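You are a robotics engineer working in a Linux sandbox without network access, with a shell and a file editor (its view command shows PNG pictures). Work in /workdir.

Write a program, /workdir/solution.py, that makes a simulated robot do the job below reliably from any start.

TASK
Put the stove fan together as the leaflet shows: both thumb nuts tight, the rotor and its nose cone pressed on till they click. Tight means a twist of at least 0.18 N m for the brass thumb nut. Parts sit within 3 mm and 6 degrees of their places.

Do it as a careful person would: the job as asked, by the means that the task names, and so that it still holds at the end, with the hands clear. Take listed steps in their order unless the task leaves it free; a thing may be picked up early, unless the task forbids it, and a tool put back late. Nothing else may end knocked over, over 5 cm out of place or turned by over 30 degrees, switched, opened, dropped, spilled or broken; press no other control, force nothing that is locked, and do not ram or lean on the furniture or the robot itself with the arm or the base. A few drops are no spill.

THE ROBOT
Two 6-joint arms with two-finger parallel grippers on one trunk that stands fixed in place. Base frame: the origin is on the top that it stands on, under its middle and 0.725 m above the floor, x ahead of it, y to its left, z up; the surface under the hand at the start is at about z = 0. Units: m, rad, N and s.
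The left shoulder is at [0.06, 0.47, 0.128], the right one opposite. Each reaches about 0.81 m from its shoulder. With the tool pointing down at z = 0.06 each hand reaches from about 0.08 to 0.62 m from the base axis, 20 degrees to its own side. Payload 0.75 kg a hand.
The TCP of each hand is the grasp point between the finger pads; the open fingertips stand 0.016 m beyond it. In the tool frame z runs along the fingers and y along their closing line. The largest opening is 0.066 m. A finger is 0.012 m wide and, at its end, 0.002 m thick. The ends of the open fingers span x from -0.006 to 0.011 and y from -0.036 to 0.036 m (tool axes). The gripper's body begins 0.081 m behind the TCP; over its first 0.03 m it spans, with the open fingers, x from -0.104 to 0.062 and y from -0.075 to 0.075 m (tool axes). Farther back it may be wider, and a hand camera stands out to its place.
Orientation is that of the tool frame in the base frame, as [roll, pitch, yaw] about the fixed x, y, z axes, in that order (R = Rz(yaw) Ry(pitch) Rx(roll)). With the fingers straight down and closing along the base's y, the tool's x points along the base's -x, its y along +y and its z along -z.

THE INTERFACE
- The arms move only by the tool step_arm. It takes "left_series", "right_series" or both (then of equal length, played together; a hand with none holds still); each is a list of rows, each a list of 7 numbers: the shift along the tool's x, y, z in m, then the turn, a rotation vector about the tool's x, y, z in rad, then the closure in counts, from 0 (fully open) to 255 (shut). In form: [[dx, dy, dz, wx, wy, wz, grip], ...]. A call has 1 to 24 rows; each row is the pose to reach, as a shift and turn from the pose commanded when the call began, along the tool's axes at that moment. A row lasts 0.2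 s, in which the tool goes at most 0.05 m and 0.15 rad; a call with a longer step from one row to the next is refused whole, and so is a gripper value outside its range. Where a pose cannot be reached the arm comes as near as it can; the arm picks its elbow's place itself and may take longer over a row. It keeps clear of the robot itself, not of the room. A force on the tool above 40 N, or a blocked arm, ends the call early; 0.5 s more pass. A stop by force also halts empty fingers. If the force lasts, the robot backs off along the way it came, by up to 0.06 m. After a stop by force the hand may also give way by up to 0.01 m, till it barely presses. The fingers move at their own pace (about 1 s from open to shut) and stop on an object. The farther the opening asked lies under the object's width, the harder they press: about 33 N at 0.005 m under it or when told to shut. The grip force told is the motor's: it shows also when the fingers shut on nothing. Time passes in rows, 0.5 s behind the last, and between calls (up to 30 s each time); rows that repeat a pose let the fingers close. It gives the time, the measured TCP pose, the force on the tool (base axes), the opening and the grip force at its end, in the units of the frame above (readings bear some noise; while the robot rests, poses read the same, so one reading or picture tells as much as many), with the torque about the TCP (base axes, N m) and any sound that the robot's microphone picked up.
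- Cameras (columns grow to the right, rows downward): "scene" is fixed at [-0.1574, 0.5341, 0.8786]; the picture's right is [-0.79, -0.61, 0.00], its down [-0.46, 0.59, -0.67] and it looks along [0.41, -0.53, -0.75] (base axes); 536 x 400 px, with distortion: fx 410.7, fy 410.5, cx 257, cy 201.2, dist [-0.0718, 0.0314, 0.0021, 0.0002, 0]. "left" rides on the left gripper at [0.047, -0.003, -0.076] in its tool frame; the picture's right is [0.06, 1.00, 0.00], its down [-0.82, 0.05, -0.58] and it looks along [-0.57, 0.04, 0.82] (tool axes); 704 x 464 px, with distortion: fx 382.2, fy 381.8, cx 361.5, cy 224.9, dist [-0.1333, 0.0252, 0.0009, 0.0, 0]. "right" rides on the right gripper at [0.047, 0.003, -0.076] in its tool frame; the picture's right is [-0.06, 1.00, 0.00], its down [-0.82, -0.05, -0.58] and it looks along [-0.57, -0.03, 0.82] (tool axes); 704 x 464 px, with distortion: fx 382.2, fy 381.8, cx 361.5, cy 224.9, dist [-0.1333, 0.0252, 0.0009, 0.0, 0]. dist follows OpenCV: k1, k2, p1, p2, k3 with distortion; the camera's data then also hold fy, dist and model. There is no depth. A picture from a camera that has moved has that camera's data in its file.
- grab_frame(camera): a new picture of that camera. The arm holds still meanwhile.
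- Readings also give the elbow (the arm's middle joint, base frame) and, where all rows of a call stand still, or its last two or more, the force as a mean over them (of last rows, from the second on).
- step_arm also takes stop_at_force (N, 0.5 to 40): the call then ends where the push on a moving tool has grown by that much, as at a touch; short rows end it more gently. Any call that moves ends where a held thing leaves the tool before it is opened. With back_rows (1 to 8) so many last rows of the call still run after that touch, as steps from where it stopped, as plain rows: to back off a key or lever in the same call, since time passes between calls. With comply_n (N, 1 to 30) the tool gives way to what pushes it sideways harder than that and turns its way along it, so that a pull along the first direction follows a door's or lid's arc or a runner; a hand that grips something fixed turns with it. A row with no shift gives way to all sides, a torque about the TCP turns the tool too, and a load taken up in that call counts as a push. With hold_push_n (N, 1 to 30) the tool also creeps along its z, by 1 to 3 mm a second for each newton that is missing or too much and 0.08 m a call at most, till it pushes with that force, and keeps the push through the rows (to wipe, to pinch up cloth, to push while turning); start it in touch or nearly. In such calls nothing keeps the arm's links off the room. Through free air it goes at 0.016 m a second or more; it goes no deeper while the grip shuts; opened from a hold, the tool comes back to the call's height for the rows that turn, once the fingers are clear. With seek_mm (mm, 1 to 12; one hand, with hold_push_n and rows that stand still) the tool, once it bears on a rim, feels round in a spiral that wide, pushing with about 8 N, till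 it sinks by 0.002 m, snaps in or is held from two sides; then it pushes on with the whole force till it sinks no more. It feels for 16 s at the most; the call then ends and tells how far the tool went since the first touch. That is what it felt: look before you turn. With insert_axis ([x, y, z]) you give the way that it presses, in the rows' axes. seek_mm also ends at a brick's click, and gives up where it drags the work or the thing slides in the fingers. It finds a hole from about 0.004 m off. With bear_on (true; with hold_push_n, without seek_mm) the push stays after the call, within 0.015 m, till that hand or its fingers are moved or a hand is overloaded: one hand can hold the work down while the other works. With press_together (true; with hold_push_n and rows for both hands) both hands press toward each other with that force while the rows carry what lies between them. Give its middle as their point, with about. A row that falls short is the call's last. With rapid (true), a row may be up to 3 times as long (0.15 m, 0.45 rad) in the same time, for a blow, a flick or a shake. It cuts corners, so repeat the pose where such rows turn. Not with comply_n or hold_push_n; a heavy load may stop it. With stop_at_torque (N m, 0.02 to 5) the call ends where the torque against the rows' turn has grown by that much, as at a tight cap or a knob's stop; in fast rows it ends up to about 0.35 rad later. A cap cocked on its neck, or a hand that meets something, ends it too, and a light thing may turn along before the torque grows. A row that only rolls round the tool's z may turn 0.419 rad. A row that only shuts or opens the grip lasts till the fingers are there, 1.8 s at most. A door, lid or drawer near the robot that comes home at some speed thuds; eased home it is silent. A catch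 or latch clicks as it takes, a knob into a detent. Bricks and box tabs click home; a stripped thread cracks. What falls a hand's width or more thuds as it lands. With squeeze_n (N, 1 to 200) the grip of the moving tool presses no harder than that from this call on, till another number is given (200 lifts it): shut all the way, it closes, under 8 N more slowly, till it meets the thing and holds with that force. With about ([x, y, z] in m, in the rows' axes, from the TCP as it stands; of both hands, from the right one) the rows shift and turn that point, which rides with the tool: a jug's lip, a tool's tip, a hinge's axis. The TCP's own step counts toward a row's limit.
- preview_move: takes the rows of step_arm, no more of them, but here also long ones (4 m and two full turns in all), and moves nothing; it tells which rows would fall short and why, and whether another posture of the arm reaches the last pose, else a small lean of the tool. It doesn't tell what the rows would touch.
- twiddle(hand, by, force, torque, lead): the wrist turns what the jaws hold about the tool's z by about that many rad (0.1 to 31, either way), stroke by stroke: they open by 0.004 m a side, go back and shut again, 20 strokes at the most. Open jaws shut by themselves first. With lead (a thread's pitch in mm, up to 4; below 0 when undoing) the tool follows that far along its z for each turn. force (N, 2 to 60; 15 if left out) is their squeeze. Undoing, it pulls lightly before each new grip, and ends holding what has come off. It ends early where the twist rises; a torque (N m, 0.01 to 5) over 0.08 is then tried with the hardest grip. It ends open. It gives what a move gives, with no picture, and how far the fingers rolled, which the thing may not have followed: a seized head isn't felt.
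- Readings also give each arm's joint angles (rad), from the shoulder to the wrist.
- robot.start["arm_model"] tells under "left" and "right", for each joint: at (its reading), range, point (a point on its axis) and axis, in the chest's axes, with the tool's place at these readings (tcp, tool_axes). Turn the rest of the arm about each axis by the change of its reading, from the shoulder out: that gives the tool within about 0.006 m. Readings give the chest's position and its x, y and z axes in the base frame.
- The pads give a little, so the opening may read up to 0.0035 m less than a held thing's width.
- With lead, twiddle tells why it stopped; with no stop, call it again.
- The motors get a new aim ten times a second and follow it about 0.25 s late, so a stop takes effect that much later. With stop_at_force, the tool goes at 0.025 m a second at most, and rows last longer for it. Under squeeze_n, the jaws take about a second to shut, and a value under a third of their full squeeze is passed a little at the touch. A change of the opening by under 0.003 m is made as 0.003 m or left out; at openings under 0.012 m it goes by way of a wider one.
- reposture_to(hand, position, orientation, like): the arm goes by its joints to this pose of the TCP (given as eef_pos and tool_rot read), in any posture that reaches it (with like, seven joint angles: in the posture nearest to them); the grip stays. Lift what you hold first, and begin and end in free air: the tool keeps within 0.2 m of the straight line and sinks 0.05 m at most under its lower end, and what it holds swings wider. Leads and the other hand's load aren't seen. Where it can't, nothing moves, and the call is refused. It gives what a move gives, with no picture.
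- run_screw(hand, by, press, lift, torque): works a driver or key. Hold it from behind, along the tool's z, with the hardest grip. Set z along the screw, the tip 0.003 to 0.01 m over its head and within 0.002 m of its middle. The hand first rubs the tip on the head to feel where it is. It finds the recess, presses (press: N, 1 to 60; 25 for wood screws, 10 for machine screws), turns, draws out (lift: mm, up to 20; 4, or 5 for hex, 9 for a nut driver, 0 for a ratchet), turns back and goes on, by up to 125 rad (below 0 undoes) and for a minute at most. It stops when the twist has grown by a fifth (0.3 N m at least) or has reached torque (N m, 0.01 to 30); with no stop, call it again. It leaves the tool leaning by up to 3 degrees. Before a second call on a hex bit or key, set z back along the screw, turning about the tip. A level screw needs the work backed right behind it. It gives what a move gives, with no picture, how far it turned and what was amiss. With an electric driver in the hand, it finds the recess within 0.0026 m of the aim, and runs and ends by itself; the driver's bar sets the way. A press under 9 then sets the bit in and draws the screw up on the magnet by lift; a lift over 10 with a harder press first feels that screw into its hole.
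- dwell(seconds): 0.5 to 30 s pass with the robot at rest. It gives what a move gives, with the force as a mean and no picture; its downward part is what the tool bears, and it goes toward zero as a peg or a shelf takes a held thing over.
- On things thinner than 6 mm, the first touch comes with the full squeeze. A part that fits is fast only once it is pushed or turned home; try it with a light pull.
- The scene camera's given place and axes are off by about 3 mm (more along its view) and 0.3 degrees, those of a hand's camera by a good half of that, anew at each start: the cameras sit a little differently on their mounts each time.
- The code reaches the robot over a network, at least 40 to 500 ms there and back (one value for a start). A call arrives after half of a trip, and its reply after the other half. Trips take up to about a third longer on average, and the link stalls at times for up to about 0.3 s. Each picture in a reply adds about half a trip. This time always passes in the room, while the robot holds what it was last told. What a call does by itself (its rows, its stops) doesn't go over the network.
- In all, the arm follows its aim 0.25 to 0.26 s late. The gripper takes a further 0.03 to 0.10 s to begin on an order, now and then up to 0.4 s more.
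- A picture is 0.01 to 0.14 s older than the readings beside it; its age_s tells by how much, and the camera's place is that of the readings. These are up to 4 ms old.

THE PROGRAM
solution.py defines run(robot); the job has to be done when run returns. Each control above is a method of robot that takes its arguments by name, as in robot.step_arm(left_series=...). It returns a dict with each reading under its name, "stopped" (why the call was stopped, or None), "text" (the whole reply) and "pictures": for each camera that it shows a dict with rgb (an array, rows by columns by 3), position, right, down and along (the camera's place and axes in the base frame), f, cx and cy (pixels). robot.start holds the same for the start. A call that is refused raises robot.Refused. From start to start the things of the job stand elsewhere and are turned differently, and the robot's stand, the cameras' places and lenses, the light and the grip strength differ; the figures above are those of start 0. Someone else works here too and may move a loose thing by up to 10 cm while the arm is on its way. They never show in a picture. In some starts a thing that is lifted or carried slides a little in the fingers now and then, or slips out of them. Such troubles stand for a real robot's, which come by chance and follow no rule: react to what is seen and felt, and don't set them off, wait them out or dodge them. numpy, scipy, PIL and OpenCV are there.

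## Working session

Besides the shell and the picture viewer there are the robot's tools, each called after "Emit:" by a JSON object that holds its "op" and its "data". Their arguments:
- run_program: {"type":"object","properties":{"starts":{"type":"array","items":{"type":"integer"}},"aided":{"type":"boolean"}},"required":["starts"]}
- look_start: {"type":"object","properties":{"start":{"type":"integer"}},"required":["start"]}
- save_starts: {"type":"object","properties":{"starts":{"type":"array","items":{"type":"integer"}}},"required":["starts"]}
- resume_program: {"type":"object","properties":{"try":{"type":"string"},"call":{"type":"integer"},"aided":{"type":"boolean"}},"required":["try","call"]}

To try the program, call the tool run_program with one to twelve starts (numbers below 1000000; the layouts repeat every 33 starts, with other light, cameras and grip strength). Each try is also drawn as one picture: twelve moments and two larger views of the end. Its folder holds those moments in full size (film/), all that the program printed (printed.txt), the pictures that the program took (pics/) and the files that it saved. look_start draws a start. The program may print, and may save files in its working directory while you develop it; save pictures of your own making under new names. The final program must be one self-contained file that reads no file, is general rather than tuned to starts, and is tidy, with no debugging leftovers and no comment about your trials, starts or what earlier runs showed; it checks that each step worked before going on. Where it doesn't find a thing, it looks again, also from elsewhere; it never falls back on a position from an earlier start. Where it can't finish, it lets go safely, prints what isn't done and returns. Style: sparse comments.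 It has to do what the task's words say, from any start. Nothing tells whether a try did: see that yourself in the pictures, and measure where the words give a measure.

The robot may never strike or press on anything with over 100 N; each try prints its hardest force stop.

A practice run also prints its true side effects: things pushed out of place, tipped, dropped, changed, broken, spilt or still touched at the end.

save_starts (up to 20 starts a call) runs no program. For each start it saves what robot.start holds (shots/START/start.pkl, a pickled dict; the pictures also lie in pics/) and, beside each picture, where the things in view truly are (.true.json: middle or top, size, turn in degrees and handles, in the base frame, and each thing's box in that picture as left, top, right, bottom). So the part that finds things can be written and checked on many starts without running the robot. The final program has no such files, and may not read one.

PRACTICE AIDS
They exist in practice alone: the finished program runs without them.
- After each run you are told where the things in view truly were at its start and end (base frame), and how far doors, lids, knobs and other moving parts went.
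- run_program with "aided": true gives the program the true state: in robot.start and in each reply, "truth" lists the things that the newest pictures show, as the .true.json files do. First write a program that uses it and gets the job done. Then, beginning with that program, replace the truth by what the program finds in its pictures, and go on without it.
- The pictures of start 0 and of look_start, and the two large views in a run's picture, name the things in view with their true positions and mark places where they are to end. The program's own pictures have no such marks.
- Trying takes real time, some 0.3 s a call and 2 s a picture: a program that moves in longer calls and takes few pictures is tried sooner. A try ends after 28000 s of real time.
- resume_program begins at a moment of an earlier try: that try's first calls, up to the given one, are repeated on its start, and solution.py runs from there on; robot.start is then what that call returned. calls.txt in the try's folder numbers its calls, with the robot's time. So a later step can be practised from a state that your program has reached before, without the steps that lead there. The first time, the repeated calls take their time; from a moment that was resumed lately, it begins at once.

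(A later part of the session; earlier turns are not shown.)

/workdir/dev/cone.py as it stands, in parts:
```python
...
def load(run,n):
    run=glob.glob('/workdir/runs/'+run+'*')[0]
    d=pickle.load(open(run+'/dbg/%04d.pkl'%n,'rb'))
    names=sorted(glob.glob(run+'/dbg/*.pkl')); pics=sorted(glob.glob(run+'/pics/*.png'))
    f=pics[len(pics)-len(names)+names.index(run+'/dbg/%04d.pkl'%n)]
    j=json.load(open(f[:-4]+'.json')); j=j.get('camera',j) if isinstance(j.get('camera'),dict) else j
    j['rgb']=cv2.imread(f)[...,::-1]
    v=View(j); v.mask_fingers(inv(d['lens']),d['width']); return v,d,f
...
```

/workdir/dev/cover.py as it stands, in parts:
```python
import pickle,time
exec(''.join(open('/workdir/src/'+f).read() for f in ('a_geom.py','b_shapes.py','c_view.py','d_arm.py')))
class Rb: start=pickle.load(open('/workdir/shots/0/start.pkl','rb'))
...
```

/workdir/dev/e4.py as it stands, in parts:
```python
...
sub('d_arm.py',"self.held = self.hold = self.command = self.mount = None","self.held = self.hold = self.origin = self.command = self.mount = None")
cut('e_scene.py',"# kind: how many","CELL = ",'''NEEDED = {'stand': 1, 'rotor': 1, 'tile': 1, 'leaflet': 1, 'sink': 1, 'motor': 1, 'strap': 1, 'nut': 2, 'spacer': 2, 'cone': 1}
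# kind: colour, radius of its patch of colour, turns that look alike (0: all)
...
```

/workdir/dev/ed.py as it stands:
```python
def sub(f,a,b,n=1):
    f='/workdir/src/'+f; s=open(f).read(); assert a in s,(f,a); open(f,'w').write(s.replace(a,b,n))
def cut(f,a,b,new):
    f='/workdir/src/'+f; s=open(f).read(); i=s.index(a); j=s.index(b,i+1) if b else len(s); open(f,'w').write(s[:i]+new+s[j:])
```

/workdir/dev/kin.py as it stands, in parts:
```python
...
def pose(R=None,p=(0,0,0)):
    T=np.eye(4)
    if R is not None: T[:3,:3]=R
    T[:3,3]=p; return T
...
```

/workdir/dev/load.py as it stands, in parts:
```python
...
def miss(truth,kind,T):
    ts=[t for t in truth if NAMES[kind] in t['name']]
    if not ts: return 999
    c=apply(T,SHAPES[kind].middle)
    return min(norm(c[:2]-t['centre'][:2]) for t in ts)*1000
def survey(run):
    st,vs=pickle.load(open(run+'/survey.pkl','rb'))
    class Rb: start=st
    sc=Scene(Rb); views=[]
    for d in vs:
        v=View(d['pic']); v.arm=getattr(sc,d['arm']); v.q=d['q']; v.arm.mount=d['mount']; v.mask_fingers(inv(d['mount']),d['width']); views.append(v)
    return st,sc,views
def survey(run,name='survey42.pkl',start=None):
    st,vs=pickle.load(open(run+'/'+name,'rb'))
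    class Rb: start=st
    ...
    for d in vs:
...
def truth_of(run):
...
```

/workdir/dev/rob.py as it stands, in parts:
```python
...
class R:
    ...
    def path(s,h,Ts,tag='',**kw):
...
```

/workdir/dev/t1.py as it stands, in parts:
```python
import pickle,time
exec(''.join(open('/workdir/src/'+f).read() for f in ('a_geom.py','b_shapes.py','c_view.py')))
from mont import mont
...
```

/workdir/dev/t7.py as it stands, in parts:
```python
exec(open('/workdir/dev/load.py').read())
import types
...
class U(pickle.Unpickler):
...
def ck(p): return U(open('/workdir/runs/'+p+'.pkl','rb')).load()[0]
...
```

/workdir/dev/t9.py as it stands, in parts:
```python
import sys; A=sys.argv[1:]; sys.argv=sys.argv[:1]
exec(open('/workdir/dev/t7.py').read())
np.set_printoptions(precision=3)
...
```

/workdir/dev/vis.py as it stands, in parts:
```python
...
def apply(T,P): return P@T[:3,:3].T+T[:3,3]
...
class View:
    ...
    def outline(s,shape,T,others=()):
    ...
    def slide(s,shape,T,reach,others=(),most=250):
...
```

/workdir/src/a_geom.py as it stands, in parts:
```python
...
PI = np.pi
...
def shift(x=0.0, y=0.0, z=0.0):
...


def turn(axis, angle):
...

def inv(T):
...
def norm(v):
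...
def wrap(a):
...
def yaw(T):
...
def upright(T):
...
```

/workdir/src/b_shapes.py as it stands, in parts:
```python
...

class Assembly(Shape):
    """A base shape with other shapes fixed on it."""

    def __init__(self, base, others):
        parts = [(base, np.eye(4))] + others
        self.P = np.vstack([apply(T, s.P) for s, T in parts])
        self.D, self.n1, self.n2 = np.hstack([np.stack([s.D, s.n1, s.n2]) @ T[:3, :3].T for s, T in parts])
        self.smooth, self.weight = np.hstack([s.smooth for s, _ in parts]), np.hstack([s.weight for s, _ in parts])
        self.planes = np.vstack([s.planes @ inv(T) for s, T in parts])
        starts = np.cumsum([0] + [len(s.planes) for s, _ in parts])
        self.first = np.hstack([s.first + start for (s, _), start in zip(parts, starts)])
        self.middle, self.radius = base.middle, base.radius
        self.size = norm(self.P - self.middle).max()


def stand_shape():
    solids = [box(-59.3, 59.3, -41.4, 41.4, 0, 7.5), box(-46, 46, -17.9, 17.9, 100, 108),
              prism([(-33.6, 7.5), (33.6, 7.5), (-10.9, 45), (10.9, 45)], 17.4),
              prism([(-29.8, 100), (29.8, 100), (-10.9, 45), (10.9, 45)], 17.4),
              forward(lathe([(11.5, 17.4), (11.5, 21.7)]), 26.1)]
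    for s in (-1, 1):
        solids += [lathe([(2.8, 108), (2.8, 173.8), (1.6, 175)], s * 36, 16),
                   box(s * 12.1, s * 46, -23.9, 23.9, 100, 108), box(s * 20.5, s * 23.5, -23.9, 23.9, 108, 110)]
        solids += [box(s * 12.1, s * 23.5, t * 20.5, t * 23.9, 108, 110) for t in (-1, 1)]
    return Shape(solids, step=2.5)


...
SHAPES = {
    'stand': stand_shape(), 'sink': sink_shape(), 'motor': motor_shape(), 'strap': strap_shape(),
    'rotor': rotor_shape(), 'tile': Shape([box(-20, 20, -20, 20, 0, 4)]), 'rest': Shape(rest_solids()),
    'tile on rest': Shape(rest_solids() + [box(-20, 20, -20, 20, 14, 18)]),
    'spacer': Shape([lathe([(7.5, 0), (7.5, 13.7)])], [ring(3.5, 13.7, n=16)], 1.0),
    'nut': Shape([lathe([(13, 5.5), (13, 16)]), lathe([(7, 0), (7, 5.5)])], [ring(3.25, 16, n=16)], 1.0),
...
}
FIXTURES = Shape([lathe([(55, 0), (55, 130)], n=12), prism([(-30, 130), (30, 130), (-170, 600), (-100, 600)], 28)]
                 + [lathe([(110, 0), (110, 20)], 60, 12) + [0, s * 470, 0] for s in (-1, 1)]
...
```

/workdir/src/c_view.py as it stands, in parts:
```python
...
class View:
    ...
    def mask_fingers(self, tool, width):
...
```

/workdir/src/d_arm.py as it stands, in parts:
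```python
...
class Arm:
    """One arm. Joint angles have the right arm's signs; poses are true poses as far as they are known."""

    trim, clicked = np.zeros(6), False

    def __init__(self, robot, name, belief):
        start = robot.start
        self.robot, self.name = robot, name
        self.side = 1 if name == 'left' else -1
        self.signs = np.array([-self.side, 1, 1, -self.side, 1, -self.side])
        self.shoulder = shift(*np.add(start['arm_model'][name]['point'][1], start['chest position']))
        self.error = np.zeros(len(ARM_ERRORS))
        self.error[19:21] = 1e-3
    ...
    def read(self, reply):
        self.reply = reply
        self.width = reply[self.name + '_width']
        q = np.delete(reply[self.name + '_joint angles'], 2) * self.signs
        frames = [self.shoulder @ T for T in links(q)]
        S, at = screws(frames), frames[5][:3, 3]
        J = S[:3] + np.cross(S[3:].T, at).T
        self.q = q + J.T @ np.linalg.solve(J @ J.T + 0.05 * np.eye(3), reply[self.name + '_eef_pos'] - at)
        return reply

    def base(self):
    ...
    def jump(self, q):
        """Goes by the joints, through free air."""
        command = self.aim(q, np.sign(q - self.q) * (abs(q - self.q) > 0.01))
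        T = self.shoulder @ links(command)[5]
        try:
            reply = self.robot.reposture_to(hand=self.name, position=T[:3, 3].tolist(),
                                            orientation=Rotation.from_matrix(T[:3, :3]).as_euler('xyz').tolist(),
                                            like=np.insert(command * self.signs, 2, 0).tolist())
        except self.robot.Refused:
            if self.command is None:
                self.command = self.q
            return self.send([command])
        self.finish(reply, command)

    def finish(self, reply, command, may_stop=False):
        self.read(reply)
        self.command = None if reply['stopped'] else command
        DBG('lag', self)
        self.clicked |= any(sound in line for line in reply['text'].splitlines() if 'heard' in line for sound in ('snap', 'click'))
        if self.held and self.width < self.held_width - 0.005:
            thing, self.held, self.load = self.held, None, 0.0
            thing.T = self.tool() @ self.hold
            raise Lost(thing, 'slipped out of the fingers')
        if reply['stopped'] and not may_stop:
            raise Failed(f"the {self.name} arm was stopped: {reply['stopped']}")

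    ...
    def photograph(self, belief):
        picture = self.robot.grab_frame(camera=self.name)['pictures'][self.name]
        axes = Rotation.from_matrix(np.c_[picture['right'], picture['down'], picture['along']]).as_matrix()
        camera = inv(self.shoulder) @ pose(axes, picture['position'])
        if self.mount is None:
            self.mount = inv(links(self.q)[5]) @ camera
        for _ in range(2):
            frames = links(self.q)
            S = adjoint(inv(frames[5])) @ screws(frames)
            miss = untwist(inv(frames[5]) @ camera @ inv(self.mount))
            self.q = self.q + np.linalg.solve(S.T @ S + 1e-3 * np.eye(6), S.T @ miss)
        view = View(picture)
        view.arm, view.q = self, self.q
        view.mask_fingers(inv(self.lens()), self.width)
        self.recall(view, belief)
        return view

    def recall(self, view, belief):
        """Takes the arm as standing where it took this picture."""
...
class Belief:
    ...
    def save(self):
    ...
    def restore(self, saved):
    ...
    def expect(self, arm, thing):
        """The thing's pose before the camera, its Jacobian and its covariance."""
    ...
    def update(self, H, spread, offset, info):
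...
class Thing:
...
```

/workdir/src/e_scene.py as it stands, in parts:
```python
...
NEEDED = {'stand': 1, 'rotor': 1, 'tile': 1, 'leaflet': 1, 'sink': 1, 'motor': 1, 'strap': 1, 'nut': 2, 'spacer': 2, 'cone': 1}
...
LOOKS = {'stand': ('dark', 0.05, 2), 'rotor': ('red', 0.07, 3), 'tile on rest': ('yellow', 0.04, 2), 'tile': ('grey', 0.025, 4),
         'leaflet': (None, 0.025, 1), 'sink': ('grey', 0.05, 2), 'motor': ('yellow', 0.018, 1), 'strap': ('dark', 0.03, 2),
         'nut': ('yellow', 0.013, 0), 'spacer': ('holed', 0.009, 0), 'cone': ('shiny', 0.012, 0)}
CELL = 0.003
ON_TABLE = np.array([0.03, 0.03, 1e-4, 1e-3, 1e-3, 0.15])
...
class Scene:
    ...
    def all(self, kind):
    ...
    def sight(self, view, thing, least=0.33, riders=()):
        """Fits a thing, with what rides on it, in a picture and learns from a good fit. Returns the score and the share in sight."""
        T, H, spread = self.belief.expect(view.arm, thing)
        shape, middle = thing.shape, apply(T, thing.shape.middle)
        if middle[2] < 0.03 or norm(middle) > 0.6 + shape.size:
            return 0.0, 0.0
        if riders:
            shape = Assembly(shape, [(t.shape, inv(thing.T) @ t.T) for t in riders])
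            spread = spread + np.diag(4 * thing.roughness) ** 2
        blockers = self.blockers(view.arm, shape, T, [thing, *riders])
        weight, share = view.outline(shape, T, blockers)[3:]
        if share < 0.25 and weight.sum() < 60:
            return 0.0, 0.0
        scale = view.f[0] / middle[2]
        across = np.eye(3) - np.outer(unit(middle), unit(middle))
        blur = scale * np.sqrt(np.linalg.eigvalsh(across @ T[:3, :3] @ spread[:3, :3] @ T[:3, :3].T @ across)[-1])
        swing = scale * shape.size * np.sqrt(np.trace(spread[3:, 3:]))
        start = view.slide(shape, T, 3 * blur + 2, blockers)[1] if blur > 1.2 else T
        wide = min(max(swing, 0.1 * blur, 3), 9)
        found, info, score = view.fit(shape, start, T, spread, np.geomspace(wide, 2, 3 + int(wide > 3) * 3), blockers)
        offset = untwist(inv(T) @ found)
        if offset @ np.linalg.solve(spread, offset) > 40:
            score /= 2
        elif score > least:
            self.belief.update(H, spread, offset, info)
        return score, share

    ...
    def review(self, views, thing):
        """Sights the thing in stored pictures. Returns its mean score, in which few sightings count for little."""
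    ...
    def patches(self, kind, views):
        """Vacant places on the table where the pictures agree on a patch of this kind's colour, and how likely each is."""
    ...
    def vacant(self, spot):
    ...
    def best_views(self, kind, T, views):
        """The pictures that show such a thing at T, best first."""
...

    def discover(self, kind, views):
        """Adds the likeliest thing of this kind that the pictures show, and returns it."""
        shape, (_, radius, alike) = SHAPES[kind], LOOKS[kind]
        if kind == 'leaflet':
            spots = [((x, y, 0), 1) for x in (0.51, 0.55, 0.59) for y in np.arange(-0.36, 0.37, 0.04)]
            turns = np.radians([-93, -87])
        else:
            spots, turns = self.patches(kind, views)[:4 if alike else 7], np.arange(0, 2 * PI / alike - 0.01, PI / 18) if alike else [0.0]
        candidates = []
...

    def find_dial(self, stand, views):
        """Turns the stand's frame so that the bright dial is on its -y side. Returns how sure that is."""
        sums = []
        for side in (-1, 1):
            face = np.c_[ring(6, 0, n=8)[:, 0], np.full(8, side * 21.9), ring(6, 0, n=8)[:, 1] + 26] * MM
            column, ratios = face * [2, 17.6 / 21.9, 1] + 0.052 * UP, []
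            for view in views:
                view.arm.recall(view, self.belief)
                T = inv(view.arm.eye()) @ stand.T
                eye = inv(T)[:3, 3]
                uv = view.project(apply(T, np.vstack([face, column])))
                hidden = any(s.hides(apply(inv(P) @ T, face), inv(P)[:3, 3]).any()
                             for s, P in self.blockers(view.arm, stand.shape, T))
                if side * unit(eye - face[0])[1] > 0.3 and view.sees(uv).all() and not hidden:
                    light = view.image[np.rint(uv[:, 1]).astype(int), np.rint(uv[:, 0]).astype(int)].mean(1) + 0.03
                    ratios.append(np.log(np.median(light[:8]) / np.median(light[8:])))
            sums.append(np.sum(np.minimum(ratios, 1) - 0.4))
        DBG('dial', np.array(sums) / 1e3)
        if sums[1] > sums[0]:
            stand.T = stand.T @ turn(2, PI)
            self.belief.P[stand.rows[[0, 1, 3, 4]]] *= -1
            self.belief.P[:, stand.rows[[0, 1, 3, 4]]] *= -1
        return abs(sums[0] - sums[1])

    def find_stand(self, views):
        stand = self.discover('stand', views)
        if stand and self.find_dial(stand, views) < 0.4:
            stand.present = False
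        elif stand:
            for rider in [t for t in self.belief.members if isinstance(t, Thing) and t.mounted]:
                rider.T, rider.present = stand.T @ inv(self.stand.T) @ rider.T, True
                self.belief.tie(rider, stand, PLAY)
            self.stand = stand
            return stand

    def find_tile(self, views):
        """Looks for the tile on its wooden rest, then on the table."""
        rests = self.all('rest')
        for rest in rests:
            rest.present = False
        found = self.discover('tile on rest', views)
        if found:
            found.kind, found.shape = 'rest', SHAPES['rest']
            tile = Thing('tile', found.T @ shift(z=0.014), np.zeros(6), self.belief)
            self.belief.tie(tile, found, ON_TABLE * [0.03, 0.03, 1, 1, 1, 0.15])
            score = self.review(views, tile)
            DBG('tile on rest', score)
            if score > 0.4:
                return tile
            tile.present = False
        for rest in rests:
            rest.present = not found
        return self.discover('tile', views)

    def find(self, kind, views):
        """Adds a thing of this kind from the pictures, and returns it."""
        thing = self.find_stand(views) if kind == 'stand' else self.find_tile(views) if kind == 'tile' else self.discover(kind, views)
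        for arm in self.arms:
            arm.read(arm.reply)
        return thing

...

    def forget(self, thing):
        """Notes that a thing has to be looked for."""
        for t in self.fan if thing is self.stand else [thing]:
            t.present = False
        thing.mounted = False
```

```bash
cd /workdir/dev; cp -r ../src ../src_028; cat > e5.py <<'EOF'
from ed import sub,cut
# shapes
cut('b_shapes.py','class Assembly(Shape):','def stand_shape','''class Assembly(Shape):
    """Shapes fixed together, each at its pose."""

    def __init__(self, parts):
        self.P = np.vstack([apply(T, s.P) for s, T in parts])
        self.D, self.n1, self.n2 = np.hstack([np.stack([s.D, s.n1, s.n2]) @ T[:3, :3].T for s, T in parts])
        self.smooth, self.weight = np.hstack([s.smooth for s, _ in parts]), np.hstack([s.weight for s, _ in parts])
        self.planes = np.vstack([s.planes @ inv(T) for s, T in parts])
        self.skins = [apply(T, skin) for s, T in parts for skin in s.skins]
        starts = np.cumsum([0] + [len(s.planes) for s, _ in parts])
        self.first = np.hstack([s.first + start for (s, _), start in zip(parts, starts)])
        self.middle, self.radius = apply(parts[0][1], parts[0][0].middle), norm(self.P[:, :2]).max()
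        self.size = norm(self.P - self.middle).max()


class Tipped(Assembly):
    """A part that is turned by `facing`, then tipped by `angle` about y through a point of its axis, lying on the table."""

    def __init__(self, was, height, facing=0.0, angle=PI / 2):
        T = turn(1, angle) @ turn(2, facing) @ shift(z=-height)
        self.was, self.angle, self.pivot = was, angle, -apply(T, SHAPES[was].P)[:, 2].min()
        self.tipping, self.room = shift(z=self.pivot) @ T, min(self.pivot, height)
        super().__init__([(SHAPES[was], self.tipping)])


''')
sub('b_shapes.py','''FIXTURES = ''','''SHAPES.update({'nut on its side': Tipped('nut', 0.01075), 'nut aslant': Tipped('nut', 0.01075, 0, 0.74),
               'spacer on its side': Tipped('spacer', 0.00685), 'cone on its side': Tipped('cone', 0.006),
               'strap on its side': Tipped('strap', 0.012, PI / 2), 'motor on its back': Tipped('motor', 0.014, -PI / 2)})
SHAPES['nut upside down'] = Tipped('nut on its side', 0.013)
FALLEN = [kind for kind, shape in SHAPES.items() if isinstance(shape, Tipped)]
FIXTURES = ''')
sub('e_scene.py','Assembly(shape, [(t.shape, inv(thing.T) @ t.T) for t in riders])','Assembly([(t.shape, inv(thing.T) @ t.T) for t in [thing, *riders]])')
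sub('e_scene.py',''''cone': ('shiny', 0.012, 0)}''',''''cone': ('shiny', 0.012, 0),
         'nut on its side': ('yellow', 0.013, 1), 'nut aslant': ('yellow', 0.013, 1), 'nut upside down': ('yellow', 0.013, 0),
         'spacer on its side': ('shiny', 0.009, 2), 'cone on its side': ('shiny', 0.012, 1),
         'strap on its side': ('dark', 0.03, 1), 'motor on its back': ('yellow', 0.018, 4)}''')
cut('e_scene.py','    def discover(','    def find_dial','''    def guesses(self, kind, views):
        """Poses at which the pictures may show a thing of this kind, likeliest first, with their worth and picture."""
        shape, (_, radius, alike) = SHAPES[kind], LOOKS[kind]
        if kind == 'leaflet':
            spots = [((x, y, 0), 1) for x in (0.51, 0.55, 0.59) for y in np.arange(-0.36, 0.37, 0.04)]
            turns = np.radians([-93, -87])
        else:
            spots = self.patches(kind, views)[:4 if radius > 0.015 else 7]
            turns = np.arange(0, 2 * PI / alike - 0.01, PI / (18 if radius > 0.015 else 9)) if alike else [0.0]
        candidates, distinct = [], []
        for spot, worth in spots:
            for view in self.best_views(kind, shift(*spot) @ turn(2, turns[0]), views)[:2]:
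                view.arm.recall(view, self.belief)
                eye = view.arm.eye()
                back = inv(eye)
                reach = 3 + 0.8 * radius * view.f[0] / norm(spot - eye[:3, 3])
                slid = sorted((view.slide(shape, back @ shift(*spot) @ turn(2, a), reach) for a in turns), key=lambda s: -s[0])
                for score, T in slid[:3 if alike == 1 and kind != 'leaflet' else 1]:
                    ray = apply(eye @ T, shape.middle) - eye[:3, 3]
                    T = upright(eye @ T)
                    T[:3, 3] += eye[:3, 3] + ray * (shape.middle[2] - eye[2, 3]) / ray[2] - apply(T, shape.middle)
                    candidates.append((worth * score * view.outline(shape, back @ T)[4] ** 0.5, T, worth, view))
        for _, T, worth, view in sorted(candidates, key=lambda c: -c[0]):
            if all(norm(T[:2, 3] - U[:2, 3]) > 0.008 or abs(wrap(alike * (yaw(T) - yaw(U)))) > 0.3 for U, *_ in distinct):
                distinct.append((T, worth, view))
        return distinct[:5]

    def discover(self, views, *kinds):
        """Adds the likeliest thing of these kinds that the pictures show, and returns it."""
        best = 0, None, None
        for kind in kinds:
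            guesses, before = self.guesses(kind, views), self.belief.save()
            least = {'cone': 0.33, 'nut': 0.5, 'spacer': 0.5}.get(kind.split()[0], 0.4)
            for T, worth, view in guesses:
                thing = Thing(kind, T, ON_TABLE * [1, 1, 1, 1, 1, 1 if LOOKS[kind][2] else 0.01], self.belief)
                view.arm.recall(view, self.belief)
                self.belief.update(*self.belief.expect(view.arm, thing)[1:], np.zeros(6), np.diag([1, 1, 0, 0, 0, 0]) / 0.003 ** 2)
                order = sorted(views, key=lambda v: (v.arm is not view.arm, abs(views.index(v) - views.index(view))))
                score = self.review(order, thing)
                DBG('cand', kind, thing.T, score, worth)
                after = self.belief.save()
                self.belief.restore(before)
                if score > least and worth * score > best[0] and self.vacant(thing.T[:3, 3]):
                    best = worth * score, thing, after
        if best[1]:
            self.belief.restore(best[2])
        return best[1]

''')
sub('e_scene.py',"self.discover('stand', views)","self.discover(views, 'stand')")
sub('e_scene.py',"self.discover('tile on rest', views)","self.discover(views, 'tile on rest')")
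sub('e_scene.py',"self.discover('tile', views)","self.discover(views, 'tile')")
cut('e_scene.py','    def find(self','    def forget','''    def find(self, kind, views, may_lie):
        """Adds a thing of this kind from the pictures, and returns it."""
        if kind in ('stand', 'tile'):
            thing = self.find_stand(views) if kind == 'stand' else self.find_tile(views)
        else:
            thing = self.discover(views, kind, *[way for way in FALLEN if may_lie and way.startswith(kind)])
        for arm in self.arms:
            arm.read(arm.reply)
        return thing

    def missing(self):
        known = Counter(t.kind.split()[0] for t in self.things + [arm.held for arm in self.arms if arm.held])
        return list((Counter(NEEDED) - known).elements())

''')
# arm
sub('d_arm.py','    trim, clicked = np.zeros(6), False\n','    trim, clicked, swaying = np.zeros(6), False, False\n')
sub('d_arm.py','''        self.finish(reply, command)

    def finish(self, reply, command, may_stop=False):
        self.read(reply)
        self.command = None if reply['stopped'] else command
''','''        self.finish(reply, command)
        self.swaying = True

    def listen(self, reply):
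        self.clicked |= any('snap' in line or 'click' in line for line in reply['text'].splitlines() if 'heard' in line)
        return reply

    def finish(self, reply, command, may_stop=False):
        self.read(self.listen(reply))
        self.command, self.swaying = None if reply['stopped'] else command, False
''')
sub('d_arm.py','''        self.clicked |= any(sound in line for line in reply['text'].splitlines() if 'heard' in line for sound in ('snap', 'click'))
''','')
sub('d_arm.py','''        picture = self.robot.grab_frame(camera=self.name)['pictures'][self.name]''','''        if self.swaying:
            self.finish(self.robot.dwell(seconds=0.5), self.command)
        picture = self.listen(self.robot.grab_frame(camera=self.name))['pictures'][self.name]''')
sub('d_arm.py','''reply[self.name + '_eef_pos'] - at)
        return reply
''','''reply[self.name + '_eef_pos'] - at)
''')
EOF
python3 e5.py; cat > t4.py <<'EOF'
exec(open('/workdir/dev/load.py').read())
def DBG(tag,*a):
    if tag=='cand' and a[0].split()[0] in os.environ.get('K','').split(',') and a[2]>0.3: print('[%s %d %.2f %.2f]'%(a[0][-6:],miss(truth,a[0].split()[0],a[1]),a[2],a[3]),end='')
for run in sys.argv[1:]:
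    run,name=os.path.split(run)
    st,sc,views=survey(run,name); truth=truth_of(run); print(run[-8:],end=' ')
    for kind in sc.missing():
        t=sc.find(kind,views,bool(os.environ.get('L'))); m=None if t is None else round(miss(truth,kind,t.T))
        if m is None or m>30 or kind in os.environ.get('K','') or t.kind!=kind: print(t and t.kind,kind,m,end='; \n',flush=True)
    print()
EOF
cat > t10.py <<'EOF'
# re-run the finder on a later survey: run checkpoint survey
import sys; A=sys.argv[1:]; sys.argv=sys.argv[:1]
exec(open('/workdir/dev/t7.py').read())
def DBG(tag,*a):
    if tag=='cand' and a[2]>0.2: print(a[0],(a[1][:2,3]*1e3).round(),round(np.degrees(yaw(a[1]))),'%.2f %.2f'%(a[2],a[3]))
job=ck(A[0]+'/ck%04d'%int(A[1]))
for t in job.belief.members:
    if isinstance(t,Thing): t.shape=SHAPES[t.kind]
st,vs=pickle.load(open('/workdir/runs/%s/survey%s.pkl'%(A[0],A[2]),'rb')); views=[]
for d in vs:
    v=View(d['pic']); v.arm=getattr(job,d['arm']); v.q=d['q']; v.mask_fingers(inv(d['mount']),d['width']); views.append(v)
for k in job.missing():
    t0=time.time(); t=job.find(k,views,True); print('=>',t and t.kind,round(time.time()-t0))
EOF
export OMP_NUM_THREADS=1 OPENBLAS_NUM_THREADS=1; ls ../runs/028*/survey*; python3 t10.py 028_start11 610 647
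```

```text
../runs/028_start1/survey104.pkl
../runs/028_start1/survey42.pkl
../runs/028_start10/survey1056.pkl
../runs/028_start10/survey42.pkl
../runs/028_start11/survey42.pkl
../runs/028_start11/survey647.pkl
../runs/028_start11/survey771.pkl
../runs/028_start11/survey813.pkl
../runs/028_start11/survey856.pkl
../runs/028_start11/survey900.pkl
../runs/028_start3/survey42.pkl
../runs/028_start7/survey366.pkl
../runs/028_start7/survey42.pkl
../runs/028_start8/survey42.pkl
../runs/028_start8/survey514.pkl
../runs/028_start8/survey560.pkl
../runs/028_start8/survey603.pkl
../runs/028_start8/survey649.pkl
nut [395.  68.] 0 0.64 1.00
nut on its side [392.  68.] 161 0.42 1.00
nut on its side [392.  67.] 140 0.41 1.00
nut on its side [397.  67.] 101 0.40 1.00
nut on its side [394.  68.] -180 0.40 1.00
nut on its side [395.  70.] 83 0.43 1.00
nut aslant [392.  68.] 162 0.48 1.00
nut aslant [392.  68.] 149 0.48 1.00
nut aslant [392.  68.] 172 0.47 1.00
nut aslant [395.  68.] 105 0.46 1.00
nut aslant [395.  68.] 116 0.48 1.00
nut upside down [396.  66.] 0 0.78 1.00
=> nut upside down 3
```

```bash
cd /workdir/dev; export OMP_NUM_THREADS=1 OPENBLAS_NUM_THREADS=1; ls ../runs/028_start7/ck* ../runs/028_start1/ck* | tr '\n' ' ' | sed 's#../runs/028_##g'; python3 t10.py 028_start1 63 104; (L=1 K=spacer,cone python3 t4.py ../runs/028_start{1,3,7}/survey42.pkl > /tmp/a.txt &  L=1 K=spacer,cone python3 t4.py ../runs/028_start{8,10,11}/survey42.pkl > /tmp/b.txt; wait); cat /tmp/a.txt /tmp/b.txt | cut -c1-260
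```

```text
start1/ck0000.pkl start1/ck0042.pkl start1/ck0058.pkl start1/ck0063.pkl start1/ck0104.pkl start1/ck0131.pkl start1/ck0203.pkl start1/ck0256.pkl start1/ck0334.pkl start1/ck0379.pkl start1/ck0430.pkl start1/ck0478.pkl start1/ck0587.pkl start1/ck0616.pkl start1/ck0620.pkl start1/ck0643.pkl start1/ck0647.pkl start1/ck0674.pkl start1/ck0678.pkl start7/ck0000.pkl start7/ck0042.pkl start7/ck0067.pkl start7/ck0116.pkl start7/ck0160.pkl start7/ck0216.pkl start7/ck0259.pkl start7/ck0306.pkl start7/ck0321.pkl start7/ck0325.pkl start7/ck0366.pkl start7/ck0416.pkl start7/ck0536.pkl start7/ck0540.pkl start7/ck0544.pkl start7/ck0548.pkl cone [393.  54.] 0 0.38 0.99
cone [ 528. -239.] 1 0.42 0.51
cone [52. 36.] 0 0.30 0.54
cone on its side [388.  54.] 157 0.37 0.95
cone on its side [385.  54.] 80 0.33 0.95
cone on its side [ 274. -560.] -139 0.25 1.00
cone on its side [387.  57.] -105 0.37 0.95
cone on its side [ 265. -555.] 179 0.34 1.00
=> cone 5
8_start1 [spacer 374 0.49 1.00][spacer 19 0.70 0.77][spacer 20 0.67 0.74][spacer 223 0.32 0.52][spacer 277 0.47 0.38][s side 137 0.50 0.97][s side 137 0.51 0.97][s side 26 0.42 0.57]spacer spacer 19; 
[spacer 375 0.48 1.00][spacer 19 0.68 0.74][spacer 291 0.34 0.57][spacer 323 0.33 0.77][s side 133 0.44 0.99][s side 137 0.51 0.99][s side 25 0.42 0.58]spacer on its side spacer 137; 
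[cone 146 0.31 0.42][cone 290 0.32 0.46]None cone None; 

8_start3 [spacer 3 0.79 0.92][spacer 5 0.82 1.00][spacer 502 0.34 0.73][spacer 184 0.45 0.45][spacer 183 0.46 0.46][s side 184 0.47 1.00][s side 193 0.39 1.00][s side 7 0.60 0.65][s side 7 0.50 0.65][s side 4 0.61 0.49]spacer spacer 6; 
[spacer 3 0.79 1.00][spacer 501 0.33 0.83][spacer 184 0.45 0.50][spacer 183 0.46 0.50][spacer 510 0.35 0.83][s side 192 0.39 1.00][s side 183 0.40 1.00][s side 4 0.61 0.50][s side 3 0.58 0.50][s side 523 0.36 0.49]spacer spacer 4; 
[cone 7 0.50 1.00][s side 10 0.35 1.00][s side 5 0.32 1.00][s side 10 0.43 1.00][s side 9 0.39 1.00][s side 4 0.33 1.00]cone cone 7; 

8_start7 [spacer 7 0.76 1.00][spacer 6 0.77 0.88][spacer 369 0.43 0.73][s side 60 0.52 1.00][s side 9 0.53 0.53][s side 6 0.59 0.53][s side 8 0.54 0.43]spacer spacer 8; 
[spacer 6 0.77 1.00][spacer 365 0.34 0.83][s side 60 0.52 1.00][s side 9 0.52 0.53][s side 6 0.59 0.53]spacer spacer 6; 
[cone 5 0.50 1.00][cone 121 0.35 0.38][s side 9 0.39 1.00][s side 4 0.34 1.00][s side 9 0.39 1.00]cone cone 5; 

8_start8 [spacer 12 0.67 0.92][spacer 12 0.62 0.77][spacer 212 0.39 0.84][spacer 200 0.36 0.84][spacer 618 0.40 1.00][s side 212 0.46 1.00][s side 19 0.41 0.63][s side 14 0.39 0.53][s side 11 0.45 0.63][s side 12 0.46 0.53]spacer spacer 12; 
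[spacer 12 0.62 0.73][spacer 214 0.36 0.81][spacer 200 0.37 0.81][spacer 619 0.37 1.00][s side 213 0.46 1.00][s side 19 0.40 0.63][s side 10 0.44 0.63][s side 190 0.33 0.61][s side 333 0.37 0.43]spacer spacer 13; 
[cone 13 0.58 1.00][cone 523 0.41 0.46][cone 381 0.33 0.49][s side 14 0.37 1.00][s side 14 0.32 1.00][s side 10 0.46 1.00][s side 17 0.35 1.00]cone cone 13; 

_start10 leaflet leaflet 999; 
[spacer 6 0.77 0.98][spacer 6 0.74 1.00][spacer 254 0.50 0.61][spacer 196 0.32 0.55][spacer 31 0.32 0.30][s side 256 0.55 1.00][s side 11 0.47 0.84][s side 6 0.54 0.84][s side 8 0.53 0.48][s side 277 0.33 0.63]spacer spacer 7; 
[spacer 6 0.74 1.00][spacer 29 0.31 0.42][spacer 254 0.50 0.61][spacer 196 0.32 0.52][spacer 10 0.46 0.48][s side 256 0.53 1.00][s side 8 0.53 0.47][s side 287 0.36 0.63][s side 266 0.34 0.63][s side 270 0.32 0.45]spacer spacer 6; 
[cone 9 0.50 1.00][s side 8 0.37 1.00][s side 7 0.39 1.00][s side 10 0.46 1.00][s side 7 0.37 1.00]cone cone 9; 

_start11 [spacer 2 0.71 0.96][spacer 0 0.72 1.00][s side 289 0.36 1.00][s side 505 0.39 0.63][s side 1 0.54 0.55][s side 2 0.45 0.55][s side 475 0.35 0.49]spacer spacer 1; 
[spacer 1 0.71 1.00][s side 289 0.36 1.00][s side 182 0.43 0.63][s side 2 0.45 0.55][s side 406 0.42 0.45]spacer spacer 2; 
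[cone 4 0.57 1.00][cone 482 0.40 0.49][s side 4 0.41 1.00][s side 3 0.42 1.00][s side 2 0.33 1.00][s side 5 0.46 1.00][s side 6 0.44 1.00]cone cone 4; 
```

```bash
cd /workdir/src; wc -l *.py; cat mk.sh; cat a_geom.py b_shapes.py
```

```text
   117 a_geom.py
   172 b_shapes.py
   158 c_view.py
   436 d_arm.py
   283 e_scene.py
   311 f_hands.py
   450 g_fan.py
    74 tail_dev.py
    27 tail_exp.py
     6 tail_survey.py
  2034 total
cd /workdir/src; (cat [a-h]_*.py; echo "RESUME='$2'"; cat $1) > ../solution.py; python3 -c "import ast;ast.parse(open('/workdir/solution.py').read())"
"""Puts the stove fan together with two arms, guided by the hand cameras.

Solid models of the parts are fitted to the edges in the pictures. One Kalman filter
takes these fits and learns both where the parts are and how far each arm's readings are off.
"""
from collections import Counter
from functools import cache
from itertools import product

import cv2
import numpy as np
from scipy.spatial import ConvexHull
from scipy.spatial.distance import cdist
from scipy.spatial.transform import Rotation

MM = 0.001
PI = np.pi
UP = np.array([0.0, 0.0, 1.0])
DOWN = np.diag([-1.0, 1.0, -1.0])
FAR = 90  # widest search for an outline, in pixels


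class Failed(Exception):
    """A step that did not work out."""


class Lost(Failed):
    """A thing is not where it was thought to be."""

    def __init__(self, thing, how):
        super().__init__(f'the {thing.kind} {how}')
        self.thing = thing


# ---------------------------------------------------------------- geometry

def rot(w):
    return Rotation.from_rotvec(w).as_matrix()


def rotvec(R):
    return Rotation.from_matrix(R).as_rotvec()


def about(axis, angle):
    """Rotation matrices about the x, y or z axis (0, 1, 2), for one angle or many."""
    i, j = (axis + 1) % 3, (axis + 2) % 3
    R = np.zeros(np.shape(angle) + (3, 3))
    R[..., axis, axis] = 1
    R[..., i, i] = R[..., j, j] = np.cos(angle)
    R[..., j, i] = np.sin(angle)
    R[..., i, j] = -R[..., j, i]
    return R


def pose(R=np.eye(3), p=(0, 0, 0)):
    T = np.zeros(np.shape(R)[:-2] + (4, 4))
    T[..., :3, :3], T[..., :3, 3], T[..., 3, 3] = R, p, 1
    return T


def shift(x=0.0, y=0.0, z=0.0):
    return pose(p=(x, y, z))


def turn(axis, angle):
    return pose(about(axis, angle))


def inv(T):
    return pose(T[:3, :3].T, -T[:3, :3].T @ T[:3, 3])


def twist(x):
    return pose(rot(x[3:]), x[:3])


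def untwist(T):
    return np.r_[T[:3, 3], rotvec(T[:3, :3])]


def adjoint(T):
    R = T[:3, :3]
    return np.block([[R, np.cross(T[:3, 3], R.T).T], [np.zeros((3, 3)), R]])


def apply(T, P):
    return P @ np.swapaxes(T[..., :3, :3], -1, -2) + (T[..., None, :3, 3] if T.ndim > 2 else T[:3, 3])


def norm(v):
    return np.linalg.norm(v, axis=-1)


def unit(v):
    return v / (norm(v)[..., None] + 1e-12)


def wrap(a):
    return (a + PI) % (2 * PI) - PI


def yaw(T):
    return np.arctan2(T[1, 0] - T[0, 1], T[0, 0] + T[1, 1])


def tilt(T):
    return np.arccos(np.clip(T[2, 2], -1, 1))


def upright(T):
    return pose(about(2, yaw(T)), T[:3, 3])


def between(A, B, s):
    return A @ twist(untwist(inv(A) @ B) * s)


# ---------------------------------------------------------------- models (mm, origin at the bottom centre)

def box(x0, x1, y0, y1, z0, z1):
    return np.array([[x, y, z] for x in (x0, x1) for y in (y0, y1) for z in (z0, z1)], float)


def ring(r, z, x=0.0, n=32):
    a = np.arange(n) * 2 * PI / n
    return np.c_[x + r * np.cos(a), r * np.sin(a), np.full(n, float(z))]


def lathe(profile, x=0.0, n=32):
    return np.vstack([ring(r, z, x, n) for r, z in profile])


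def forward(solid, z):
    """Lays a solid of revolution along -y at height z."""
    return solid @ about(0, PI / 2).T + [0, 0, z]


def prism(xz, half):
    return np.array([[x, y, z] for x, z in xz for y in (-half, half)], float)


class Shape:
    """A union of convex solids with the rims of its holes, sampled along every edge that may show."""

    def __init__(self, solids, rims=(), step=1.5):
        solids = [s * MM for s in solids]
        corners = np.vstack(solids)
        self.middle = (corners.min(0) + corners.max(0)) / 2
        self.radius, self.size = norm(corners[:, :2]).max(), norm(corners - self.middle).max()
        planes, edges, self.skins = [], [], []
        for v in solids:
            hull = ConvexHull(v)
            self.skins.append(v if len(v) > 24 else np.unique(np.linspace(v[:, None], v[None], 7).reshape(-1, 3), axis=0))
            eq = hull.equations
            planes.append(eq[np.unique(np.round(eq * [1e4, 1e4, 1e4, 1e6]), axis=0, return_index=True)[1]])
            for f, (tri, others) in enumerate(zip(hull.simplices, hull.neighbors)):
                for k, g in enumerate(others):
                    bend = eq[f, :3] @ eq[g, :3]
                    if g > f and bend < 0.99999:
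                        edges.append((v[tri[k - 1]], v[tri[k - 2]], eq[f, :3], eq[g, :3], bend > 0.8, False))
        for v in rims:
            edges += [(v[k - 1] * MM, v[k] * MM, UP, UP, False, True) for k in range(len(v))]
        self.planes = np.vstack(planes)
        self.first = np.cumsum([0] + [len(p) for p in planes[:-1]])
        rows = []
        for a, b, n1, n2, smooth, rim in edges:
            steps = norm(b - a) / MM / step
            n = max(1, round(steps))
            rows += [np.r_[a + (k + 0.5) / n * (b - a), unit(b - a), n1, n2, smooth, rim, min(1, steps / n)]
                     for k in range(n)]
        P, D, n1, n2, (smooth, rim, weight) = *np.split(np.array(rows)[:, :12], 4, axis=1), np.array(rows)[:, 12:].T
        buried = sum(self.distance(P + 1e-4 * (np.cos(a) * n1 + np.sin(a) * np.cross(D, n1))) < 0
                     for a in (np.arange(12) + 0.5) * PI / 6)
        keep = (rim > 0) | ((buried < 12) & ((buried != 6) | (smooth > 0)))
        self.P, self.D, self.n1, self.n2 = P[keep], D[keep], n1[keep], n2[keep]
        self.smooth, self.weight = smooth[keep] > 0, weight[keep]

    def distance(self, P):
        """A lower bound of each point's distance, negative inside."""
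        return np.maximum.reduceat(P @ self.planes[:, :3].T + self.planes[:, 3], self.first, axis=1).min(1)

    def hides(self, P, eye):
        a = P @ self.planes[:, :3].T + self.planes[:, 3] + 5e-5
        b = self.planes[:, :3] @ eye + self.planes[:, 3] + 5e-5
        t = a / (a - b + 1e-15)
        enter = np.maximum.reduceat(np.where(a > 0, np.where(b > 0, 2, t), 0), self.first, axis=1)
        leave = np.minimum.reduceat(np.where(b > 0, t, 1), self.first, axis=1)
        return (enter < leave).any(1)

    def visible(self, eye):
        sight = eye - self.P
        front1, front2 = (self.n1 * sight).sum(1) > 0, (self.n2 * sight).sum(1) > 0
        k = np.flatnonzero(np.where(self.smooth, front1 ^ front2, front1 | front2))
        return k[~self.hides(self.P[k], eye)] if len(k) else k


class Assembly(Shape):
    """Shapes fixed together, each at its pose."""

    def __init__(self, parts):
        self.P = np.vstack([apply(T, s.P) for s, T in parts])
        self.D, self.n1, self.n2 = np.hstack([np.stack([s.D, s.n1, s.n2]) @ T[:3, :3].T for s, T in parts])
        self.smooth, self.weight = np.hstack([s.smooth for s, _ in parts]), np.hstack([s.weight for s, _ in parts])
        self.planes = np.vstack([s.planes @ inv(T) for s, T in parts])
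        self.skins = [apply(T, skin) for s, T in parts for skin in s.skins]
        starts = np.cumsum([0] + [len(s.planes) for s, _ in parts])
        self.first = np.hstack([s.first + start for (s, _), start in zip(parts, starts)])
        self.middle, self.radius = apply(parts[0][1], parts[0][0].middle), norm(self.P[:, :2]).max()
        self.size = norm(self.P - self.middle).max()


class Tipped(Assembly):
    """A part that is turned by `facing`, then tipped by `angle` about y through a point of its axis, lying on the table."""

    def __init__(self, was, height, facing=0.0, angle=PI / 2):
        T = turn(1, angle) @ turn(2, facing) @ shift(z=-height)
        self.was, self.angle, self.pivot = was, angle, -apply(T, SHAPES[was].P)[:, 2].min()
        self.tipping, self.room = shift(z=self.pivot) @ T, min(self.pivot, height)
        super().__init__([(SHAPES[was], self.tipping)])


def stand_shape():
    solids = [box(-59.3, 59.3, -41.4, 41.4, 0, 7.5), box(-46, 46, -17.9, 17.9, 100, 108),
              prism([(-33.6, 7.5), (33.6, 7.5), (-10.9, 45), (10.9, 45)], 17.4),
              prism([(-29.8, 100), (29.8, 100), (-10.9, 45), (10.9, 45)], 17.4),
              forward(lathe([(11.5, 17.4), (11.5, 21.7)]), 26.1)]
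    for s in (-1, 1):
        solids += [lathe([(2.8, 108), (2.8, 173.8), (1.6, 175)], s * 36, 16),
                   box(s * 12.1, s * 46, -23.9, 23.9, 100, 108), box(s * 20.5, s * 23.5, -23.9, 23.9, 108, 110)]
        solids += [box(s * 12.1, s * 23.5, t * 20.5, t * 23.9, 108, 110) for t in (-1, 1)]
    return Shape(solids, step=2.5)


def rest_solids():
    return [box(-9.85, 9.85, -34.7, 34.7, 0, 14)] + [box(-29.9, 29.9, s * 26.2, s * 34.8, 0, 3.6) for s in (-1, 1)]


def sink_shape():
    solids = [box(-14.5, 14.5, -20, 20, 0, 20.2)]
    for s in (-1, 1):
        solids += [box(s * 14.5, s * 46, -20, 20, 0, 33), box(-14.5, 14.5, s * 13.45, s * 20, 20.2, 25.2)]
        for root, x, z in ((2.25, 80, 4.8), (9.4, 79.1, 17.75), (17.7, 77.1, 30.6), (24.3, 74.2, 42.9), (31, 70.5, 55)):
            n = 0.9 * unit(np.array([root - z, x - 46]))
            solids.append(prism([(p + a * n) * [s, 1] for p in ((45, root), (x, z)) for a in (-1, 1)], 20))
    return Shape(solids, [ring(3.65, 33, s * 36, 16) for s in (-1, 1)], 2.5)


def motor_shape():
    body = [(sx * (9.7 + 4.3 * np.cos(a)), 14 + sz * (9.7 + 4.3 * np.sin(a)))
            for a in np.arange(5) * PI / 8 for sx in (-1, 1) for sz in (-1, 1)]
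    return Shape([prism(body, 13), forward(lathe([(4.35, 13), (4.35, 26.6)], n=24), 14),
                  forward(lathe([(2.1, 26.6), (2.1, 38.2), (0.8, 41)], n=16), 14)], step=1.0)


def strap_shape():
    solids = [box(-17.85, 17.85, -10.85, 10.85, 15, 18.2)]
    for s in (-1, 1):
        solids += [box(s * 15, s * 17.85, -10.85, 10.85, 0, 15), box(s * 17.85, s * 46, -10.85, 10.85, 0, 4.2)]
    return Shape(solids, [ring(4, 4.2, s * 36.1, 16) for s in (-1, 1)])


def rotor_shape():
    outline = ((8, 5.5), (41, 18.3), (63.5, 19.2), (71, 17.7), (76, 11.6), (77, 7))
    blade = np.array([(x, s * y, z) for x, y in outline for s in (-1, 1) for z in (-0.5, 0.5)])
    blade = blade @ about(0, 0.28).T + [0, 0, 7]
    return Shape([lathe([(12.1, 0), (12.1, 24.6)]), lathe([(3.3, 24.6), (3.3, 32)], n=16)]
                 + [blade @ about(2, k * 2 * PI / 3).T for k in range(3)])


SHAPES = {
    'stand': stand_shape(), 'sink': sink_shape(), 'motor': motor_shape(), 'strap': strap_shape(),
    'rotor': rotor_shape(), 'tile': Shape([box(-20, 20, -20, 20, 0, 4)]), 'rest': Shape(rest_solids()),
    'tile on rest': Shape(rest_solids() + [box(-20, 20, -20, 20, 14, 18)]),
    'spacer': Shape([lathe([(7.5, 0), (7.5, 13.7)])], [ring(3.5, 13.7, n=16)], 1.0),
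    'nut': Shape([lathe([(13, 5.5), (13, 16)]), lathe([(7, 0), (7, 5.5)])], [ring(3.25, 16, n=16)], 1.0),
    'cone': Shape([lathe([(11.1, 0), (11.1, 10), (9.75, 13), (6.6, 17), (2, 19)])], step=1.0),
    'leaflet': Shape([prism([(-117, 0), (118, 236), (118, 0)], 210) @ about(2, PI / 2).T], step=8),
}
SHAPES.update({'nut on its side': Tipped('nut', 0.01075), 'nut aslant': Tipped('nut', 0.01075, 0, 0.74),
               'spacer on its side': Tipped('spacer', 0.00685), 'cone on its side': Tipped('cone', 0.006),
               'strap on its side': Tipped('strap', 0.012, PI / 2), 'motor on its back': Tipped('motor', 0.014, -PI / 2)})
SHAPES['nut upside down'] = Tipped('nut on its side', 0.013)
FALLEN = [kind for kind, shape in SHAPES.items() if isinstance(shape, Tipped)]
FIXTURES = Shape([lathe([(55, 0), (55, 130)], n=12), prism([(-30, 130), (30, 130), (-170, 600), (-100, 600)], 28)]
                 + [lathe([(110, 0), (110, 20)], 60, 12) + [0, s * 470, 0] for s in (-1, 1)]
                 + [lathe([(70, 0), (70, 150)], 60, 12) + [0, s * 470, 0] for s in (-1, 1)], step=500)
FINGER = np.array([(-32, 6.8, -50), (-3, 0.5, 14), (7, 0.5, 14), (7, 2, 14), (20.5, 22, -41), (30, 22, -53)]) * MM
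```

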